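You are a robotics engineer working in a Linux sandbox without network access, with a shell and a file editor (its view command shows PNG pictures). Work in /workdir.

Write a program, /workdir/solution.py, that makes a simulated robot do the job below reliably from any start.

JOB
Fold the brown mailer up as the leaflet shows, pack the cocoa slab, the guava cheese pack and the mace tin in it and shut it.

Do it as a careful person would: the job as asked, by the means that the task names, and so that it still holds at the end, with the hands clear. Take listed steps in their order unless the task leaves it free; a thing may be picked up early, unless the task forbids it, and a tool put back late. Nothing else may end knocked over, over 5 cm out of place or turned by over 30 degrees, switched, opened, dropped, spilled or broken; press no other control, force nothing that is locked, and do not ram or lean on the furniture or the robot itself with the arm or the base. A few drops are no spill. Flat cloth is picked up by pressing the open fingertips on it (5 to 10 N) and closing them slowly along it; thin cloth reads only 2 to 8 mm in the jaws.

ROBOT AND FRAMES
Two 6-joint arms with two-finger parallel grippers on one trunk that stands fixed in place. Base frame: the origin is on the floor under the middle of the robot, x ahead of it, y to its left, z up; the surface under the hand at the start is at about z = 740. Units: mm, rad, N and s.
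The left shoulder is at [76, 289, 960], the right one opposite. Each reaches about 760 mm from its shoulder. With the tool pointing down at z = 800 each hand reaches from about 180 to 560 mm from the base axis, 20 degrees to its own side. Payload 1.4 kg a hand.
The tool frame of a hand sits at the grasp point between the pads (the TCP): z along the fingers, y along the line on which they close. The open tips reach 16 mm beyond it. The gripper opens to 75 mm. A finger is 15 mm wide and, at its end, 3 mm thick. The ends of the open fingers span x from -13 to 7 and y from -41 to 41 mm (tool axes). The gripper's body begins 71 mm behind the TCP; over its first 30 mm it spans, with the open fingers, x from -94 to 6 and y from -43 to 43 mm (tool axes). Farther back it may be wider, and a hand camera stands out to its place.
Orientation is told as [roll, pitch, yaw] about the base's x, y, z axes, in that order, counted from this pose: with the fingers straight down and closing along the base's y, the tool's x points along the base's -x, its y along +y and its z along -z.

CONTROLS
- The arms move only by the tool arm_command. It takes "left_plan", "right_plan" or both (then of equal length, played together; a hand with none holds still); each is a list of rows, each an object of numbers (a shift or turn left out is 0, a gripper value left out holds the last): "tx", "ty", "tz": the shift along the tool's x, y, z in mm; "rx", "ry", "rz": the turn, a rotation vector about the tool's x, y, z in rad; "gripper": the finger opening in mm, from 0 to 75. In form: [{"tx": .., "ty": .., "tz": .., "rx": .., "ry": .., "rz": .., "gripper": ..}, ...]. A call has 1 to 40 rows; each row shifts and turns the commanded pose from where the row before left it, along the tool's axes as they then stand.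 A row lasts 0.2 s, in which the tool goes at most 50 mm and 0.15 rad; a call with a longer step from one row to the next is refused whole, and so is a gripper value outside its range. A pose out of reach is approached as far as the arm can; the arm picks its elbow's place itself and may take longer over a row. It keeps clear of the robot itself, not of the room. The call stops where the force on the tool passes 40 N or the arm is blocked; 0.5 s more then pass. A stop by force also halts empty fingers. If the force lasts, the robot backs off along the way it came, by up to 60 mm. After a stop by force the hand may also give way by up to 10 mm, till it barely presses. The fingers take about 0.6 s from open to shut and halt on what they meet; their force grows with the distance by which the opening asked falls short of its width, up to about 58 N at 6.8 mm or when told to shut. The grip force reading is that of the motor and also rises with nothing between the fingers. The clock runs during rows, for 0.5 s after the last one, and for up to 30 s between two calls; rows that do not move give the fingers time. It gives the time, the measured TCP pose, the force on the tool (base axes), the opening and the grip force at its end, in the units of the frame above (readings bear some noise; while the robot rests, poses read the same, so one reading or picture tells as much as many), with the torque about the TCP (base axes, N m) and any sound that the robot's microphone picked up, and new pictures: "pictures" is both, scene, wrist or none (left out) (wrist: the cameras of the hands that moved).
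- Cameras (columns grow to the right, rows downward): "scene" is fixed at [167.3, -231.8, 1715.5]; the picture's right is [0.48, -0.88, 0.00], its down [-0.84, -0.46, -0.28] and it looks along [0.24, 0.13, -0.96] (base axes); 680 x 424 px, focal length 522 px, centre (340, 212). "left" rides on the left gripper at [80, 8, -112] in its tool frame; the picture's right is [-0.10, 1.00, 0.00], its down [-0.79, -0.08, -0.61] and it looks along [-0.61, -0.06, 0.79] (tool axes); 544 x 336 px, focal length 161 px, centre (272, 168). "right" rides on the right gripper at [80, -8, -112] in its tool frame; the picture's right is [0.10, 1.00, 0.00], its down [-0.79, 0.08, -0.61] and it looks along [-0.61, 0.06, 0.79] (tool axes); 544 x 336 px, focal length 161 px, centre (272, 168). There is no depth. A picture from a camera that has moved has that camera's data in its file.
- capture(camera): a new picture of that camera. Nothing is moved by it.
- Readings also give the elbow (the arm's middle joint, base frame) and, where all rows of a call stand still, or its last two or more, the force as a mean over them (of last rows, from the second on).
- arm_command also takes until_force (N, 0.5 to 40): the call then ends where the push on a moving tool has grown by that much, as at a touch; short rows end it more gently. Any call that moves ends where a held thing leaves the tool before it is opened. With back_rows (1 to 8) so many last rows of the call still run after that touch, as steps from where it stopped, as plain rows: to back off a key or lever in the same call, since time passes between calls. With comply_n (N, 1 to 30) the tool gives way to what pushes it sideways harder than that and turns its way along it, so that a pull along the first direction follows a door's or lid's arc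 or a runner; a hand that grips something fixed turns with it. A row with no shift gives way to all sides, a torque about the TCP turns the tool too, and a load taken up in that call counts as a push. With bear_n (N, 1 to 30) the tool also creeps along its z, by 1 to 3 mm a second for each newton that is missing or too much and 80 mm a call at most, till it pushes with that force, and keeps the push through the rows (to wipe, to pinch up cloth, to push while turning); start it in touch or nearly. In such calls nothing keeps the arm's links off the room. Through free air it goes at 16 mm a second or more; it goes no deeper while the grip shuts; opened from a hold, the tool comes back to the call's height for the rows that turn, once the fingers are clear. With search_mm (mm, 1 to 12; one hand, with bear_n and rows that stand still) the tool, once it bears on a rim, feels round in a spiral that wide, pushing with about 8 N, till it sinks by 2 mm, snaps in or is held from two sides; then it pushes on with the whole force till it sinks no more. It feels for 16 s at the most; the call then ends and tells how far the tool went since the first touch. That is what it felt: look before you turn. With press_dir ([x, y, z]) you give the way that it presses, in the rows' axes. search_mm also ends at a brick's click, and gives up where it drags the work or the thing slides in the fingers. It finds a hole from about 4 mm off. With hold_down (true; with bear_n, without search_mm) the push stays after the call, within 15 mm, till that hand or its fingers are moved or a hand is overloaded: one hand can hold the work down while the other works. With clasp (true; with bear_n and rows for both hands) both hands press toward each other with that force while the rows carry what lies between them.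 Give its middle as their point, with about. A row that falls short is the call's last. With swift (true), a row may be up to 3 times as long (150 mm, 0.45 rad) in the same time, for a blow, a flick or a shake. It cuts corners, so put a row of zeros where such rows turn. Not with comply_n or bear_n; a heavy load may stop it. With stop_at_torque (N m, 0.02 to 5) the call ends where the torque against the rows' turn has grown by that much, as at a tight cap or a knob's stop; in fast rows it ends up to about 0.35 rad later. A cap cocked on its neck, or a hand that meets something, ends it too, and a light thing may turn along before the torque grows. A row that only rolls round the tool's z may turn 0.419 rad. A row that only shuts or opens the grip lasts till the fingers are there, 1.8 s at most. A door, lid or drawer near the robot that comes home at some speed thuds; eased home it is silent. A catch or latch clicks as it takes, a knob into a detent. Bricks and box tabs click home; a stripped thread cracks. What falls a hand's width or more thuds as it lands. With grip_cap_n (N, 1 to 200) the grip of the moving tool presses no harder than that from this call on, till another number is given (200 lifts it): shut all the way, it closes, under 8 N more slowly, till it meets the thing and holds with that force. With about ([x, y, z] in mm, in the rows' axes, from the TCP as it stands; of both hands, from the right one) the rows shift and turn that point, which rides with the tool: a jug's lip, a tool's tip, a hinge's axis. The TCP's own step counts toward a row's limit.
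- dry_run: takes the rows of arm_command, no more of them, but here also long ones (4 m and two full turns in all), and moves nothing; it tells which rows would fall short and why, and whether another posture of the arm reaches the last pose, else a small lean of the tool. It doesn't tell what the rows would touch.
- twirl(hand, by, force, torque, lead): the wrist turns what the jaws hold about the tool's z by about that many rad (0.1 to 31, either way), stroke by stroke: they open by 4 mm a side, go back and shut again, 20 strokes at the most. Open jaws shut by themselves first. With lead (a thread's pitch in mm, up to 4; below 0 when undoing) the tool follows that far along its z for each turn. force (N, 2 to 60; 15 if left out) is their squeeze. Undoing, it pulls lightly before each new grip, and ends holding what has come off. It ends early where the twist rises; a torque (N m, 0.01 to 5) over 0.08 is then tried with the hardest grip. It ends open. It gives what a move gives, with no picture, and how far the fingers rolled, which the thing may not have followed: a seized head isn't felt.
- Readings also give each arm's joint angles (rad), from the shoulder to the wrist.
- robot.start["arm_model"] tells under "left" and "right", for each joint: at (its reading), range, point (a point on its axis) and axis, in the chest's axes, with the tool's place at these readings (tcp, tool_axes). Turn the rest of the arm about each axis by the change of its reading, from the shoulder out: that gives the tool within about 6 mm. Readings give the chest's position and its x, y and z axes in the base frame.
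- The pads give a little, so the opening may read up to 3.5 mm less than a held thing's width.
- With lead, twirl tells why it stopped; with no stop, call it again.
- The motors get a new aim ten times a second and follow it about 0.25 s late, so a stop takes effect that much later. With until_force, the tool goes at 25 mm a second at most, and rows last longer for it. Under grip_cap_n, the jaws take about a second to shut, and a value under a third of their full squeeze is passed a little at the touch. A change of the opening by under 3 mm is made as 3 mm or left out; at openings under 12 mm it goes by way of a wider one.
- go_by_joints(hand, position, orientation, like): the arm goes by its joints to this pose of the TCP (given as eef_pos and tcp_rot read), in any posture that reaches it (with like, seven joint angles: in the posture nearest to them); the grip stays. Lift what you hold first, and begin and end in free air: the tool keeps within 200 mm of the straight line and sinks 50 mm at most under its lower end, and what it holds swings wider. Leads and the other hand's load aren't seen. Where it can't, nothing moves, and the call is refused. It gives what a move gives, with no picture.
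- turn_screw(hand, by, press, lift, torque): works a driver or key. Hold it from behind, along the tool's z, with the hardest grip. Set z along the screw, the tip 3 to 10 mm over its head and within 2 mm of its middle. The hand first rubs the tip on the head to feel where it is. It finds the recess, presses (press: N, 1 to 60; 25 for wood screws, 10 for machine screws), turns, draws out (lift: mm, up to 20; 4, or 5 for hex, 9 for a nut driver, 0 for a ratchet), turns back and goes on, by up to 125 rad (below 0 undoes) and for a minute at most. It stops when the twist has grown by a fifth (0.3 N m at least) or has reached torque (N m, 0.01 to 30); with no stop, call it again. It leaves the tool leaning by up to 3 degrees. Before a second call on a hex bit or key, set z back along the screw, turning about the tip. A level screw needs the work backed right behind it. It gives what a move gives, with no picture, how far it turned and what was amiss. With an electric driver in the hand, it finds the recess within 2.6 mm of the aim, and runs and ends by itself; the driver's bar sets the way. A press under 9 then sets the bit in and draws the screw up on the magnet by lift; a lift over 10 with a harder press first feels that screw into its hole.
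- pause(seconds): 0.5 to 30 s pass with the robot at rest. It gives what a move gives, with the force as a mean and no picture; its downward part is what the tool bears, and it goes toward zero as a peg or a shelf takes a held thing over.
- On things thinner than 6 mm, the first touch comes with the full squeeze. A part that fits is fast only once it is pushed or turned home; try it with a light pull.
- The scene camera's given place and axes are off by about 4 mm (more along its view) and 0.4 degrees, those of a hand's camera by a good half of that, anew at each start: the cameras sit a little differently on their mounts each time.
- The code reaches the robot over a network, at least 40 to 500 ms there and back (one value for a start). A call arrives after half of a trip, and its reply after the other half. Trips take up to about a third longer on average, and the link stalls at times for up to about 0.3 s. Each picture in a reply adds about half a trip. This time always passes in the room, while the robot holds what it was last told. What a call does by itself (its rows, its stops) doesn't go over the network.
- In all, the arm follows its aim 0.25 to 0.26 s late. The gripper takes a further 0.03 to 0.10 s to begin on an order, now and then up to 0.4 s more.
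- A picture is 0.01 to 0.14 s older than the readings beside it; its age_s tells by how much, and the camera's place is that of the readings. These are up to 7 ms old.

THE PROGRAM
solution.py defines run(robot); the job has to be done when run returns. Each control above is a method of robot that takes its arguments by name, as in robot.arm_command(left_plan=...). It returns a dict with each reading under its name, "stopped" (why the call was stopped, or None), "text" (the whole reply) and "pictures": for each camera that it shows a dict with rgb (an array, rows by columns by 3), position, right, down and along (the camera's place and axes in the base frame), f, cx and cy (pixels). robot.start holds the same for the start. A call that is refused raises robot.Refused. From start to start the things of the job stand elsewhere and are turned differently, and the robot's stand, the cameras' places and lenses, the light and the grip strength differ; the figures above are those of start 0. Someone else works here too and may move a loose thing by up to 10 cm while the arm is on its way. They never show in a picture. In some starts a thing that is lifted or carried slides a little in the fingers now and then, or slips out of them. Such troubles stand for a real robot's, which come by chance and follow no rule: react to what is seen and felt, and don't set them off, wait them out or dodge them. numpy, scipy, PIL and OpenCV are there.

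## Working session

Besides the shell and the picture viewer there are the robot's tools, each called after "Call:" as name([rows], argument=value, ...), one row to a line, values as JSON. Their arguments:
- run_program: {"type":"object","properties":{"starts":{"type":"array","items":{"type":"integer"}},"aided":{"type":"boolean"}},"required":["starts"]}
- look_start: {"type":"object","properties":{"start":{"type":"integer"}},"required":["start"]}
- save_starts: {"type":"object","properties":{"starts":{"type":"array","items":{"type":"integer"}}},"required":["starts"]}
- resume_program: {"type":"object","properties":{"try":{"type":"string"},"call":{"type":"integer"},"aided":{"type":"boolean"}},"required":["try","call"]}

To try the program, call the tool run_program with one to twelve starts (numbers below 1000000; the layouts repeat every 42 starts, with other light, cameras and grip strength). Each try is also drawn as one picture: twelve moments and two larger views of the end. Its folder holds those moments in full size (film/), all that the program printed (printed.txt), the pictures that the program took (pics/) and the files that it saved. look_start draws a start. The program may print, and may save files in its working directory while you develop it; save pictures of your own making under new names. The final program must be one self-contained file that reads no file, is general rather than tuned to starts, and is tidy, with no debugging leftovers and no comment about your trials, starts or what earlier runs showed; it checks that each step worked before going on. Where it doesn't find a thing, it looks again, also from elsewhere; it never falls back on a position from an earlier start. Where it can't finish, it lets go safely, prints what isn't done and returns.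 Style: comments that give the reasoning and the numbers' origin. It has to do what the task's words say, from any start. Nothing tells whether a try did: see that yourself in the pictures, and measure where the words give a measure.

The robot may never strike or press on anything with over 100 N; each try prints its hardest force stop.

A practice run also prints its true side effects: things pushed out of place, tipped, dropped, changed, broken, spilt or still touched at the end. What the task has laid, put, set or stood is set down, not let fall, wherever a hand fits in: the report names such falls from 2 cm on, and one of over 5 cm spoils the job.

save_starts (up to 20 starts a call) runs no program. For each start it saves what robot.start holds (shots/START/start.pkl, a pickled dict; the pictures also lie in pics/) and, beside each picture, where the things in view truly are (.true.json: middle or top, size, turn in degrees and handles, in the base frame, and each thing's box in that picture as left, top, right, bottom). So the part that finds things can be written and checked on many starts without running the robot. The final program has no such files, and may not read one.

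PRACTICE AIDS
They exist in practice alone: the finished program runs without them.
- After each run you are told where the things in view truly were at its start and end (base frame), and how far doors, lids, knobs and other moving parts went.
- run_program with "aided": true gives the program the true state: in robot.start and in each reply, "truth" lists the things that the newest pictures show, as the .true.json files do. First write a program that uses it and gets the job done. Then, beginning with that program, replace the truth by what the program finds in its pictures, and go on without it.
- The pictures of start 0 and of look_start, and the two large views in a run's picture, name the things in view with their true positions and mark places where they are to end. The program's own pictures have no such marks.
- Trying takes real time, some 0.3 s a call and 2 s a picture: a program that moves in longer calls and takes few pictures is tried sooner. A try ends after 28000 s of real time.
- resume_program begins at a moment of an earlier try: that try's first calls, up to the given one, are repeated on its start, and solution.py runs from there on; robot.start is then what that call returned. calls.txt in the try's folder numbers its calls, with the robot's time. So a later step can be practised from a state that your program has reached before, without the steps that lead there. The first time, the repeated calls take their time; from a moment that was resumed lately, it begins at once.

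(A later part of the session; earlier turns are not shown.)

View /workdir/tmp/o.png

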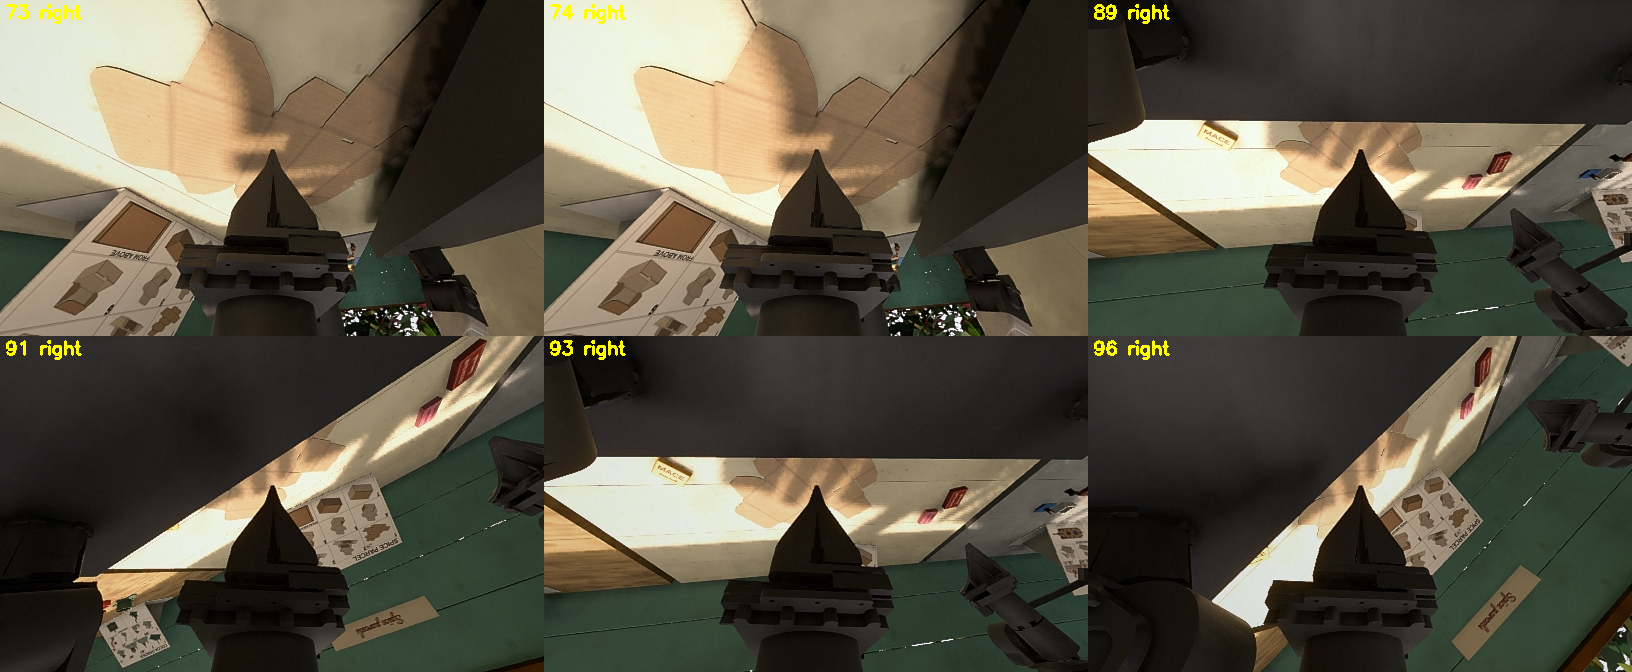

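```bash
cd /workdir && ls && wc -l src/*.py
```

```text
__pycache__
arm.py
dev.py
ex.py
f2.py
f3.py
fold.py
geo.py
lib.py
main.py
mk.sh
opt.py
pics
runs
shots
solution.py
src
start0
tmp
vis.py
    86 src/10_base.py
   148 src/20_model.py
   211 src/30_vision.py
   108 src/35_table.py
   234 src/40_arm.py
   177 src/50_motion.py
   208 src/60_watch.py
   311 src/70_table.py
   463 src/80_fold.py
   179 src/90_close.py
    15 src/99_run.py
  2140 total
# NOTES (survive compaction)
Leaflet: 1 blank; 2 front+back wall up; 3 ears in; 4 outer walls up; 5 inner walls rolled over (tabs in slots); 6 wings+tuck flap folded; 7 shut (flap inside front wall).
Mailer frame (u,v), truth yaw = angle of u; v toward lid. base u+-83.3, v+-51.5, t~3, table z=740. Same size in all 42 layouts; any yaw; centre x 238..496, y -290..107.
 front wall hinge v=-51.5 (65 high, u+-79.8, thumb notch); back wall v=51.5..116.5; ears hinge u=+-79.8; outer wall hinge +-83.3, top 148.3, inner 155..~218; lid 116.5..216; wings hinge +-72; tuck flap hinge 216.
 items 16 thick: cocoa 85x45 (dark red), guava 70x42 (pink) on left; mace 62x44 (yellow) on right.
Scene cam blocked by plant: fully in layout 12; partly 6,8,16,25. Glare in 11,39,21,33,41. shots/N has start pics for N=0..41. tmp/mont.py OUT COLS SCALE files = montage
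```

```bash
cd /workdir && cat src/30_vision.py
```

```text
# ---------------------------------------------------------------- seeing the mailer

@dataclass(frozen=True)
class Camera:
    place: np.ndarray
    axes: np.ndarray
    focal: float
    centre: np.ndarray

    def project(self, points):
        local = (points - self.place) @ self.axes
        return local[..., :2] / np.maximum(local[..., 2:], 1e-3) * self.focal + self.centre

    def rays(self, pixels):
        flat = (pixels - self.centre) / self.focal
        return np.concatenate([flat, np.ones_like(flat[..., :1])], -1) @ self.axes.T

    def on_plane(self, pixels, z):
        rays = self.rays(pixels)
        return self.place + rays * (z - self.place[2]) / np.minimum(rays[..., 2:], -1e-6)


def sample(image, pixels):
    """Interpolated values at a 2-D array of pixels; zeros outside the picture."""
    pixels = np.clip(pixels, -9, 9999).astype('f4')
    return cv2.remap(image, pixels[..., 0], pixels[..., 1], cv2.INTER_LINEAR)


def pixel_grid(rgb, step=1):
    return np.mgrid[:rgb.shape[0]:step, :rgb.shape[1]:step][::-1].transpose(1, 2, 0).astype(float)


def log_colours(rgb):
    """Per pixel: log green, log red/green, log blue/green."""
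    logs = np.log(rgb.astype('f4') + 6)
    tint = cv2.GaussianBlur(logs[..., ::2] - logs[..., 1:2], (0, 0), .9)
    return np.dstack([cv2.GaussianBlur(logs[..., 1], (0, 0), .6), tint])


def table_colours(rgb, camera):
    """Samples of the bare table, the brightest thing in the work area, without burnt-out ones."""
    spots = camera.on_plane(pixel_grid(rgb, 4), TABLE)
    inside = (abs(spots[..., 0] - 410) < 140) & (abs(spots[..., 1]) < 480) & (rgb[::4, ::4].max(-1) < 248)
    colours = log_colours(rgb)[::4, ::4][inside]
    return colours[colours[:, 0] >= np.percentile(colours[:, 0], 65)] if len(colours) else colours


class View:
    """One picture, with its colours counted from the table's, which cancels light and cast."""

    def __init__(self, rgb, camera, table_tint):
        self.rgb, self.camera = rgb, camera
        colours = log_colours(rgb)
        self.light = colours[..., 0] - np.percentile(colours[..., 0], 85)
        self.red, self.blue = (colours[..., 1:] - table_tint).transpose(2, 0, 1).astype('f4')
        # Card is 0.10 redder than the table (more in shade); the table itself varies by 0.03.
        card = np.clip((self.red - .025) / .05, 0, 1)
        # Dark and colourless is a gripper, which may hide card: no evidence either way.
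        dark = ((self.light < -.95) & (abs(self.red) < .13)).astype('u1')
        dark = cv2.dilate(cv2.morphologyEx(dark, cv2.MORPH_OPEN, np.ones((5, 5))), np.ones((3, 3)))
        self.known = (1 - dark).astype('f4')
        self.card = card * self.known
        self.layers = np.dstack([self.light, np.clip(self.red, -.1, .4), self.card, self.known]).astype('f4')


Edges = namedtuple('Edges', 'point panel pixel normal length outline')


def visible_edges(mailer, camera, use):
    """Edge points of the panels marked in use that the camera should see as a line."""
    frames = mailer.frames()
    chosen = use[RIM_PANEL]
    panel = RIM_PANEL[chosen]
    axes = frames[0][panel]
    point = np.einsum('nij,nj->ni', axes, RIM_POINT[chosen]) + frames[1][panel]
    out, face = np.einsum('nij,nj->ni', axes, RIM_NORMAL[chosen]), axes[:, :, 2]
    middle = camera.project(point)
    along = camera.project(point + np.cross(face, out)) - middle
    scale = np.linalg.norm(along, axis=1) + 1e-9
    normal = along[:, ::-1] * (1, -1) / scale[:, None]
    normal *= np.sign(((camera.project(point + out) - middle) * normal).sum(1))[:, None]
    front, _ = cast(frames, camera.place, point - 2 * out - camera.place)
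    # Of the cut edge's two rims, the one further out in the picture is the panel's border.
    point = point + face * CARD / 2 * np.sign(((camera.project(point + face) - middle) * normal).sum(1))[:, None]
    pixel, depth = camera.project(point), (point - camera.place) @ camera.axes[:, 2]
    beyond = camera.rays(pixel + normal * np.maximum(2, 4 * camera.focal / np.maximum(depth, 40))[:, None])
    behind, distance = cast(frames, camera.place, beyond)
    flush = (abs((frames[0][behind, :, 2] * face).sum(1)) > cos(30)) & (behind >= 0)
    hit = camera.place + beyond * np.minimum(distance, 1e4)[:, None]
    flush &= abs(((hit - point) * face).sum(1)) < 6
    keep = (front == panel) & ~flush & (depth > 40) & (abs(pixel - camera.centre) < camera.centre - 3).all(1)
    return Edges(point[keep], panel[keep], pixel[keep], normal[keep],
                 np.minimum(scale[keep] * 6, 4) / 4, behind[keep] < 0)


def edge_evidence(view, edges, reach):
    """Across each edge, for shifts of up to reach pixels: how much it looks like that edge
    (0 to 1), whether the place is in sight, and whether both sides are card."""
    offsets = np.arange(-reach - 4, reach + 5)[:, None]
    line = edges.pixel[:, None] + offsets * edges.normal[:, None]
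    aside = (edges.normal[:, ::-1] * (1, -1))[:, None]
    profile = sum(sample(view.layers, line + k * aside) for k in (-1.2, 0, 1.2)) / 3
    windows = np.lib.stride_tricks.sliding_window_view(profile, 9, axis=1)
    step = windows[:, :, :2] @ vec(0, -.15, -.3, -.55, 0, .55, .3, .15, 0)
    contrast = np.hypot(step[..., 0], 2.5 * step[..., 1])
    inside, outside = windows[:, :, 2, :3].mean(-1), windows[:, :, 2, 6:].mean(-1)
    known = windows[:, :, 3, 1:8].min(-1) > .5
    gate = np.where(edges.outline[:, None], np.clip(1.3 * (inside - outside), 0, 1), .8 * inside * outside)
    return known * gate * contrast / (contrast + .25), known, inside * outside


def agreement(view, mailer, use):
    """Above zero where the picture bears these panels out, below where it denies them."""
    edges = visible_edges(mailer, view.camera, use)
    if not len(edges.panel):
        return 0.0
    evidence, known, all_card = edge_evidence(view, edges, 2)
    best = (evidence * vec(.6, .9, 1, .9, .6)).max(1)
    expected = np.where(edges.outline, .25, .45 - .3 * all_card[:, 2])
    return float((edges.length * known[:, 2] * (best - expected)).sum())


def slide(view, mailer, use, span, swing, step):
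    """The best place on a grid of shifts and turns: card inside the outline, none outside."""
    camera = view.camera
    edges = visible_edges(mailer, camera, use)
    point, pixel, normal = (part[edges.outline] for part in (edges.point, edges.pixel, edges.normal))
    if len(point) < 10:
        return mailer
    thin = slice(None, None, 1 + len(point) // 120)
    depth = ((point - camera.place) @ camera.axes[:, 2])[thin, None]
    margin = normal[thin] * (.8 * step * camera.focal / depth + 1.5)
    probes = np.array([camera.place + camera.rays(pixel[thin] + k * margin) * depth for k in (-1, 1)])
    grid = np.arange(-span, span + 1, step)
    shifts = np.stack(np.meshgrid(grid, grid, [0]), -1).reshape(-1, 1, 3)
    signed = (2 * view.card - 1) * view.known * (view.red < .45)
    best = -np.inf, None, None
    for angle in np.arange(-swing, swing + .1, step * .45):
        inner, outer = (probes - mailer.origin) @ turn(UP, angle).T + mailer.origin
        score = (sample(signed, camera.project(inner + shifts))
                 - sample(signed, camera.project(outer + shifts))).mean(1)
        score -= .04 * ((shifts[:, 0] / span) ** 2).sum(1) + .04 * (angle / swing) ** 2
        if score.max() > best[0]:
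            best = score.max(), shifts[score.argmax(), 0], angle
    return replace(mailer, origin=mailer.origin + best[1], axes=turn(UP, best[2]) @ mailer.axes)


Fit = namedtuple('Fit', 'mailer information matched share doubt')


def refine(view, mailer, use, loose, slack, reaches):
    """Fit the mailer's pose and creases to the picture's edges by robust least squares.
    loose: the spread allowed to each crease; slack: that of its height (mm) and tilt."""
    camera, names = view.camera, list(loose)
    prior = 1 / np.r_[40, 40, slack[0], slack[1], slack[1], 15, [loose[n] for n in names]] ** 2
    total = np.zeros(len(prior))
    for reach in reaches:
        edges = visible_edges(mailer, camera, use)
        if len(edges.panel) < 12:
            return Fit(mailer, np.diag(prior)[:6, :6], 0, 0, loose)
        evidence, known, _ = edge_evidence(view, edges, reach + 1)
        offsets, rows = np.arange(-reach - 1, reach + 2), np.arange(len(evidence))
        peak = (evidence * np.exp(-.3 * (offsets / reach) ** 2))[:, 1:-1].argmax(1) + 1
        before, best, after = (evidence[rows, peak + k] for k in (-1, 0, 1))
        miss = offsets[peak] + np.clip(.5 * (before - after) / np.minimum(before - 2 * best + after, -1e-6), -1, 1)
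        weight = edges.length * np.clip((best - .15) / .25, 0, 1) * np.where(edges.outline, 1, .4)
        # How each point moves across its edge in the picture, per mm or degree of each unknown.
        axes, shifts = mailer.frames()
        moves = [np.broadcast_to(a, edges.point.shape) for a in np.eye(3)]
        moves += [np.cross(a * DEG, edges.point - mailer.origin) for a in np.eye(3)]
        for name in names:
            k, (_, point, axis, _) = NAMES.index(name), PANELS[name]
            arm = edges.point - shifts[k] - axes[k] @ vec(*point, 0)
            moves.append(np.cross(axes[k] @ vec(*axis, 0) * DEG, arm) * CARRIES[name][edges.panel, None])
        slopes = ((camera.project(edges.point + .1 * np.array(moves)) - edges.pixel) * edges.normal).sum(-1).T / .1
        change = np.zeros(len(prior))
        for spread in np.maximum(.8, .6 * reach * .75 ** np.arange(5)):
            trust = weight / (1 + ((miss - slopes @ change) / (1.5 * spread)) ** 2) ** 2 / spread ** 2
            # Neighbouring points share their errors, so eight of them count as one.
            information = slopes.T @ (slopes * trust[:, None]) / 8 + np.diag(prior)
            change = np.linalg.solve(information, slopes.T @ (trust * miss) / 8 - prior * total)
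        total += change
        mailer = Mailer(mailer.origin + change[:3], rot(change[3:6] * DEG) @ mailer.axes, mailer.angles)
        mailer = mailer.folded({n: mailer.angles[n] + c for n, c in zip(names, change[6:])})
    matched = (edges.length * edges.outline * (best > .2) * (abs(miss - slopes @ change) < 1.5)).sum()
    possible = (edges.length * edges.outline * known[:, reach + 1]).sum()
    doubt = dict(zip(names, np.sqrt(np.diag(np.linalg.inv(information)))[6:]))
    return Fit(mailer, information[:6, :6], matched, matched / max(possible, 1), doubt)


def anywhere(crease, low, high):
    """The shapes that a crease may have after it has been worked."""
    return [{crease: angle} for angle in np.arange(low, high, 1.5 if crease in ('back', 'lid') else 3)]


def track(view, mailer, loose, searches=(), span=24, slack=(2.5, .6)):
    """Find the mailer near where it was.  Each search is a list of shapes, of which the best is taken."""
    def settled(searches):
        return ~np.any([CARRIES[name] for shapes in searches for name in shapes[0]] + [~CARRIES['floor']], 0)

    use = settled(searches)
    if span > 40:
        mailer = slide(view, mailer, use, span, 36, 10)
    mailer = slide(view, mailer, use, 24, 9, 4)
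    mailer = refine(view, mailer, use, {n: s for n, s in loose.items() if use[NAMES.index(n)]}, slack, (8, 5, 3)).mailer
    for k, shapes in enumerate(searches):
        mailer = max(map(mailer.folded, shapes), key=partial(agreement, view, use=settled(searches[k + 1:])))
        loose = {**loose, **dict.fromkeys(shapes[0], 12)}
    return refine(view, mailer, settled([]), loose, slack, (4, 3, 2))
```

```bash
cd /workdir && cat src/35_table.py src/60_watch.py
```

```text
# ---------------------------------------------------------------- seeing the table and the goods

MAP_CELL = 6.0
MAP_POINTS = np.stack(np.meshgrid(np.arange(-60, 860, MAP_CELL), np.arange(-720, 720, MAP_CELL), [TABLE],
                                  indexing='ij'), -1)[:, :, 0]


def on_map(layer, points):
    cell = np.rint((points[..., :2] - MAP_POINTS[0, 0, :2]) / MAP_CELL).astype(int)
    cell = np.clip(cell, 0, np.array(layer.shape) - 1)
    return layer[cell[..., 0], cell[..., 1]]


def from_above(views, layer):
    """The mean of a layer of several views on a map of the table, and how well each cell is seen."""
    total = weight = 0
    for view in views:
        pixels = view.camera.project(MAP_POINTS)
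        seen = sample(view.known, pixels) * (300 / np.linalg.norm(MAP_POINTS - view.camera.place, axis=-1)) ** 3
        total, weight = total + seen * sample(layer(view).astype('f4'), pixels), weight + seen
    return (total / (weight + .01)).astype('f4'), weight


def find_blank(views):
    """The flat blank anywhere within reach and at any turn: card inside it, none around it."""
    card, _ = from_above(views, lambda view: (2 * view.card - 1) * (view.red < .25))
    offsets = np.stack(np.meshgrid(*[np.arange(-52, 53) * MAP_CELL] * 2, indexing='ij'), -1)
    x, y = MAP_POINTS[..., 0], MAP_POINTS[..., 1]
    best = -np.inf, None
    for yaw in range(-180, 180, 4):
        cell = np.clip(offsets @ turn(UP, yaw)[:2, :2] + MAP_ORIGIN, 0, 511).astype(int)
        inside = (PANEL_MAP[cell[..., 1], cell[..., 0]] >= 0).astype('f4')
        around = cv2.dilate(inside, np.ones((13, 13))) - inside
        score = cv2.filter2D(card, -1, (inside / inside.sum() - around / around.sum()) / 2, borderType=cv2.BORDER_CONSTANT)
        score[(x < 130) | (x > 640) | (abs(y) > 450)] = -1
        k = np.unravel_index(score.argmax(), score.shape)
        if score[k] > best[0]:
            best = score[k], BENCH.at(x[k], y[k], yaw)
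    return best


def find_leaflet(views, blank, goods):
    """A map of the distance from the leaflet: brown drawings on paper that is less green than
    the table.  Glare is less green too, but it is bright."""
    red, blue, light = (from_above(views, attrgetter(layer))[0] for layer in ('red', 'blue', 'light'))
    found = (red > .05) | ((red + blue > .025) & (red > -.025) & (light < .05))
    found &= (MAP_POINTS[..., 0] > 540) & (abs(MAP_POINTS[..., 1]) < 420)
    found[found] = card_distance(blank.frames(), MAP_POINTS[found]) > 14
    for good in goods:
        found &= np.linalg.norm(MAP_POINTS - good.origin, axis=-1) > 75
    found = cv2.morphologyEx(found.astype('u1'), cv2.MORPH_OPEN, np.ones((4, 4)))
    return np.minimum(cv2.distanceTransform(1 - found, cv2.DIST_L2, 5), 200) * MAP_CELL - 10


# Length and width, measured from pictures; the largest goes in first.
GOODS = {'cocoa slab': (85, 45), 'guava cheese pack': (70, 42), 'mace tin': (62, 44)}
THICK = 16
COMPASS = np.array([(cos(a), sin(a)) for a in range(0, 360, 15)]).T


def coloured_patches(view, name):
    """The pixels of each patch of this good's colour.  The yellow tin is much less blue than the
    table, and brighter than the leaflet's brown.  Slab and pack are much redder than card, with
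    glare on them bluer too; of the two, the pink pack is the bluer at any brightness."""
    def patches(mask, tidying):
        mask = cv2.morphologyEx((mask & (view.known > 0)).astype('u1'), tidying, np.ones((3, 3)))
        _, labels, boxes, _ = cv2.connectedComponentsWithStats(mask)
        return [labels == k for k in np.flatnonzero(boxes[1:, 4] > 30) + 1]

    def pixels(patch):
        return np.argwhere(patch)[:, ::-1]

    if name == 'mace tin':
        found, suits = patches(view.blue < -.35, cv2.MORPH_CLOSE), view.light - view.blue > -.2
    else:
        found = patches((view.red + np.maximum(view.blue, 0) > .28) & (view.red > .14) & (view.blue > -.3), cv2.MORPH_CLOSE)
        suits = (cv2.GaussianBlur(view.blue - .12 * view.light, (0, 0), 1) > .2) != (name == 'cocoa slab')
        # A patch too long for one good may be both, touching.
        found += [part for patch in found if np.ptp(view.camera.on_plane(pixels(patch), TABLE + THICK)[:, :2] @ COMPASS, 0).max() > 108
                  for part in patches(patch & suits, cv2.MORPH_OPEN)]
    return [pixels(patch) for patch in found if suits[patch].mean() > .5]


def find_good(view, name):
    """The misfit in mm and the frame of the box on the table whose outline is most like that
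    of a patch of its colour.  Outlines are compared by their extent in 24 directions."""
    camera, (length, width) = view.camera, GOODS[name]
    corners = np.array([(u * length / 2, v * width / 2, z) for u in (-1, 1) for v in (-1, 1) for z in (0, THICK)])
    best = np.inf, None
    for patch in coloured_patches(view, name):
        x, y, _ = middle = camera.on_plane(patch.mean(0), TABLE + THICK / 2)
        if not (120 < x < 780 and abs(y) < 680):
            continue
        extent = (patch @ COMPASS).max(0) + .5

        def misses(place):
            pixels = camera.project(corners @ turn(UP, place[2]).T + (*place[:2], TABLE))
            return np.r_[(pixels @ COMPASS).max(0) + place[3] - extent, 2 * place[3]]

        for yaw in 0, 60, 120:
            fit = least_squares(misses, (x, y, yaw, 0), max_nfev=12)
            # Half a pixel is added so that a far, small patch cannot fit by chance.
            misfit = (np.sqrt(np.mean(fit.fun ** 2)) + .5) * np.linalg.norm(middle - camera.place) / camera.focal
            if misfit < best[0]:
                best = misfit, BENCH.at(*fit.x[:3])
    return best


# ---------------------------------------------------------------- looking, and learning the arms

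def finger_apex(rgb, expected, reach=11):
    """The pixel of a dark fingertip's point against a bright ground, or None."""
    left, top = np.rint(expected).astype(int) - reach
    grey = rgb[top:top + 2 * reach + 1, left:left + 2 * reach + 1].astype('f4').mean(-1)
    grey = cv2.resize(grey, None, fx=4, fy=4, interpolation=cv2.INTER_CUBIC)
    ground, finger = np.median(grey[:20]), np.percentile(grey[-20:], 10)
    _, labels = cv2.connectedComponents((grey < (ground + finger) / 2).astype('u1'))
    rows, columns = np.nonzero(labels == np.bincount(labels[-1], minlength=2)[1:].argmax() + 1)
    if finger > .55 * ground or len(rows) < 50 or rows.min() < 4:
        return None
    point = columns[rows < rows.min() + 8]
    return (vec(point.mean(), rows.min()) + .5) / 4 - .5 + (left, top) if np.ptp(point) <= 32 else None


def facing(target, axes, distance):
    """A pose from which the camera sees the target, just clear of the fingers."""
    return Pose(target - axes[:, 2] * distance + axes[:, 0] * (45, 45, 0), axes, 0)


# Wrist attitudes like those of the work, so that the arms' errors are learnt where they matter.
ATTITUDES = [aimed(85, 0, 90), aimed(85, 0, 0), aimed(45, 0, 90), aimed(42, 0, 0),
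             aimed(40, 45, 50), aimed(50, 20, 125), aimed(60, 70, -40)]
FROM_SIDE = facing(vec(40, 20, 30), aimed(45, 0, 90), 190)
FROM_CORNER = facing(vec(30, 10, 30), aimed(55, 40, 50), 190)
FROM_AFAR = facing(vec(30, 10, 70), aimed(35, 0, 90), 200)
FROM_ABOVE = facing(vec(60, -30, 30), aimed(80, 0, 45), 200)


class Watcher(Mover):
    """Keeps track of the mailer.  While it lies flat, each picture of it also teaches a Kalman
    filter the errors of that arm; the filter's state is both arms' errors and x, y, yaw."""
    ROUGH = (12, 3)  # slack in height and tilt for an arm whose errors are not yet known

    def __init__(self, robot):
        super().__init__(robot)
        self.covariance = np.diag(np.r_[Arm.SPREAD, Arm.SPREAD, 60, 60, 20] ** 2)
        self.tints = {side: [] for side in HAND}
        self.loose = {}   # creases that have been worked, and how far they may give
        self.work = None  # where the mailer is to lie while it is folded

    def snap(self, side):
        picture = self.robot.capture(camera=HAND[side])['pictures'][HAND[side]]
        return {**picture, 'joints': self.arms[side].joints}

    def view(self, side, picture):
        arm = self.arms[side]
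        camera = arm.camera(picture, arm.errors)
        if len(self.tints[side]) < 8 and len(colours := table_colours(picture['rgb'], camera)) > 100:
            self.tints[side].append(np.median(colours[:, 1:], 0))
        return View(picture['rgb'], camera, np.median(self.tints[side], 0) if self.tints[side] else vec(.08, -.18))

    def believe(self, side, mailer):
        self.mailer = mailer.level()
        for arm in self.arms.values():
            if arm.side == side or not arm.holding:
                arm.frame = self.mailer

    def filter(self, side, residual, noise, gate):
        """Update the filter so that residual(errors, blank) tends to zero, unless it is an outlier."""
        own = slice(0, 17) if side > 0 else slice(17, 34)
        state = np.r_[self.arms[1].errors, self.arms[-1].errors, self.mailer.origin[:2], self.mailer.yaw]
        miss = residual(state[own], state[34:])
        slopes = np.zeros((len(miss), len(state)))
        for k in np.r_[own, 34:37]:
            nudged = state + 1e-4 * np.eye(len(state))[k]
            slopes[:, k] = (residual(nudged[own], nudged[34:]) - miss) / 1e-4
        inverse = np.linalg.inv(slopes @ self.covariance @ slopes.T + noise)
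        if miss @ inverse @ miss > gate:
            return False
        gain = self.covariance @ slopes.T @ inverse
        state = state - gain @ miss
        self.covariance = self.covariance - gain @ slopes @ self.covariance
        for arm, errors in zip((self.arms[1], self.arms[-1]), (state[:17], state[17:34])):
            arm.errors = errors
            arm.goal = arm.actual(arm.goal.tool).but(gap=arm.goal.gap)
        self.believe(side, self.mailer.at(*state[34:]))
        return True

    def forget_place(self):
        self.covariance[34:, :] = self.covariance[:, 34:] = 0
        self.covariance[34:, 34:] = np.diag(vec(60, 60, 20) ** 2)

    def learn_fingers(self, side, picture):
        """The fingertips in the picture tell where the camera sits on the hand."""
        arm = self.arms[side]
        for k in (-1, 1) if arm.gap > 20 else (0,):
            tip = vec(6, k * (arm.gap / 2 + 1.7), 16)
            found = finger_apex(picture['rgb'], arm.camera(picture, arm.errors, True).project(tip))
            if found is not None:
                self.filter(side, lambda errors, _: arm.camera(picture, errors, True).project(tip) - found,
                            np.eye(2) * .5 ** 2, 14)

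    def learn(self, side, picture):
        """Learn from a picture of the flat blank; False if it was not found in it."""
        arm, view = self.arms[side], self.view(side, picture)
        for span in 24, 130:
            fit = track(view, self.mailer, {}, (), span, self.ROUGH)
            if fit.share > .7 and fit.matched > 50:
                break
        else:
            return False

        def residual(errors, blank):
            camera = arm.camera(picture, errors)
            spin = camera.axes @ view.camera.axes.T
            origin = camera.place + spin @ (fit.mailer.origin - view.camera.place)
            return np.r_[origin - (*blank[:2], TABLE), log_rot(spin @ fit.mailer.axes @ turn(UP, -blank[2])) / DEG]

        # Friction leaves each posture off by about 0.8 mm and 0.35 degrees, whatever is learnt.
        lever = np.eye(6)
        lever[:3, 3:] = -skew(fit.mailer.origin - arm.tcp) * DEG
        noise = np.linalg.inv(fit.information) + lever @ np.diag(vec(.8, .8, .8, .35, .35, .35) ** 2) @ lever.T
        if not self.filter(side, residual, noise, 30):
            self.forget_place()  # the blank has been moved
            if not self.filter(side, residual, noise, 30):
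                return False
        self.learn_fingers(side, picture)
        return True

    def aside(self, side):
        """Out of the other hand's way and view."""
        self.travel(side, Pose(vec(290, 360, 170), aimed(70, 0, 60), 0), BENCH)

    def calibrate(self, side):
        """Look at the flat blank with the wrist turned in several ways."""
        self.aside(-side)
        middle = (self.mailer.middle - BENCH.origin) @ BENCH.axes * (side, 1, 1)
        seen = 0
        for axes in ATTITUDES:
            wanted = facing(middle, axes, 160)
            for part in np.linspace(0, 1, 6):
                pose = wanted.shifted(*(vec(170, 350) - wanted.point[:2]) * part, 0)
                u, v, _ = pose.point
                if -40 < u < 380 and 280 < v < 470 and self.reaches(side, pose, BENCH):
                    self.travel(side, pose, BENCH)
                    seen += self.learn(side, self.snap(side))
                    break
        return seen

    def angle(self, crease):
        return self.mailer.angles[crease]

    def expect(self, angles, give=6):
        """Note what a step should have done to these creases; pictures may correct it by about give."""
        self.mailer = self.mailer.folded(angles)
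        self.loose.update(dict.fromkeys(angles, give))

    def see(self, side, *searches):
        """Find the mailer in a new picture, first near where it was, then up to 13 cm away."""
        view = self.view(side, self.snap(side))
        for span in 24, 130:
            fit = track(view, self.mailer, self.loose, searches, span)
            if fit.share > .62 and fit.matched > 25:
                self.believe(side, fit.mailer)
                self.expect({name: self.angle(name) for shapes in searches for name in shapes[0]})
                return True
        return False

    def look(self, side, lookout=None, *searches):
        """Look at the mailer from the lookout or from here, and failing that from elsewhere."""
        for pose in lookout, FROM_CORNER, FROM_ABOVE, FROM_SIDE:
            if pose:
                self.travel(side, pose)
            if self.see(side, *searches):
                return
        raise Failed('the mailer is not to be seen')

    def astray(self, distance=45, angle=14):
        """Whether the mailer lies too far from its work place."""
        return apart(self.mailer.origin, self.work.origin) > distance or abs(wrap(self.mailer.yaw - self.work.yaw)) > angle

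    def approach(self, side, pose, wherever=False):
        """Go to a pose near the card and make sure that the mailer still lies where it did."""
        for tolerance in 12, 12, 16, 20:
            self.look(side, pose)
            if self.astray() and not wherever:
                raise Mishap('the mailer has been shifted')
            if np.linalg.norm(self.arms[side].goal.tcp - self.placed(side, pose).tcp) < tolerance:
                return
        raise Mishap('the hand does not get to the mailer')

    def let_go(self, side):
        """Ease off, open the jaws if they hold anything and draw the hand back along its fingers."""
        arm = self.arms[side]
        arm.holding = None
        for _ in range(3):
            opened = self.where(side).but(gap=np.interp(arm.gap, [1, 2, 5, 7], [0, 40, 40, 75]))
            with suppress(Mishap):
                return self.move(side, [opened.but(gap=None)] + [opened] * 3 + [opened.backed(60).shifted(0, 0, 20)])

    def persist(self, what, attempt, done, tries=4, measure=lambda: None):
        """Repeat an attempt, and a look at what it did, until it has worked.  After a mishap
        both hands start afresh."""
        for _ in range(tries):
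            if done():
                return
            try:
                attempt()
            except Mishap:
                for side in HAND:
                    self.let_go(side)
            measure()
        if not done():
            raise Failed(what)
```

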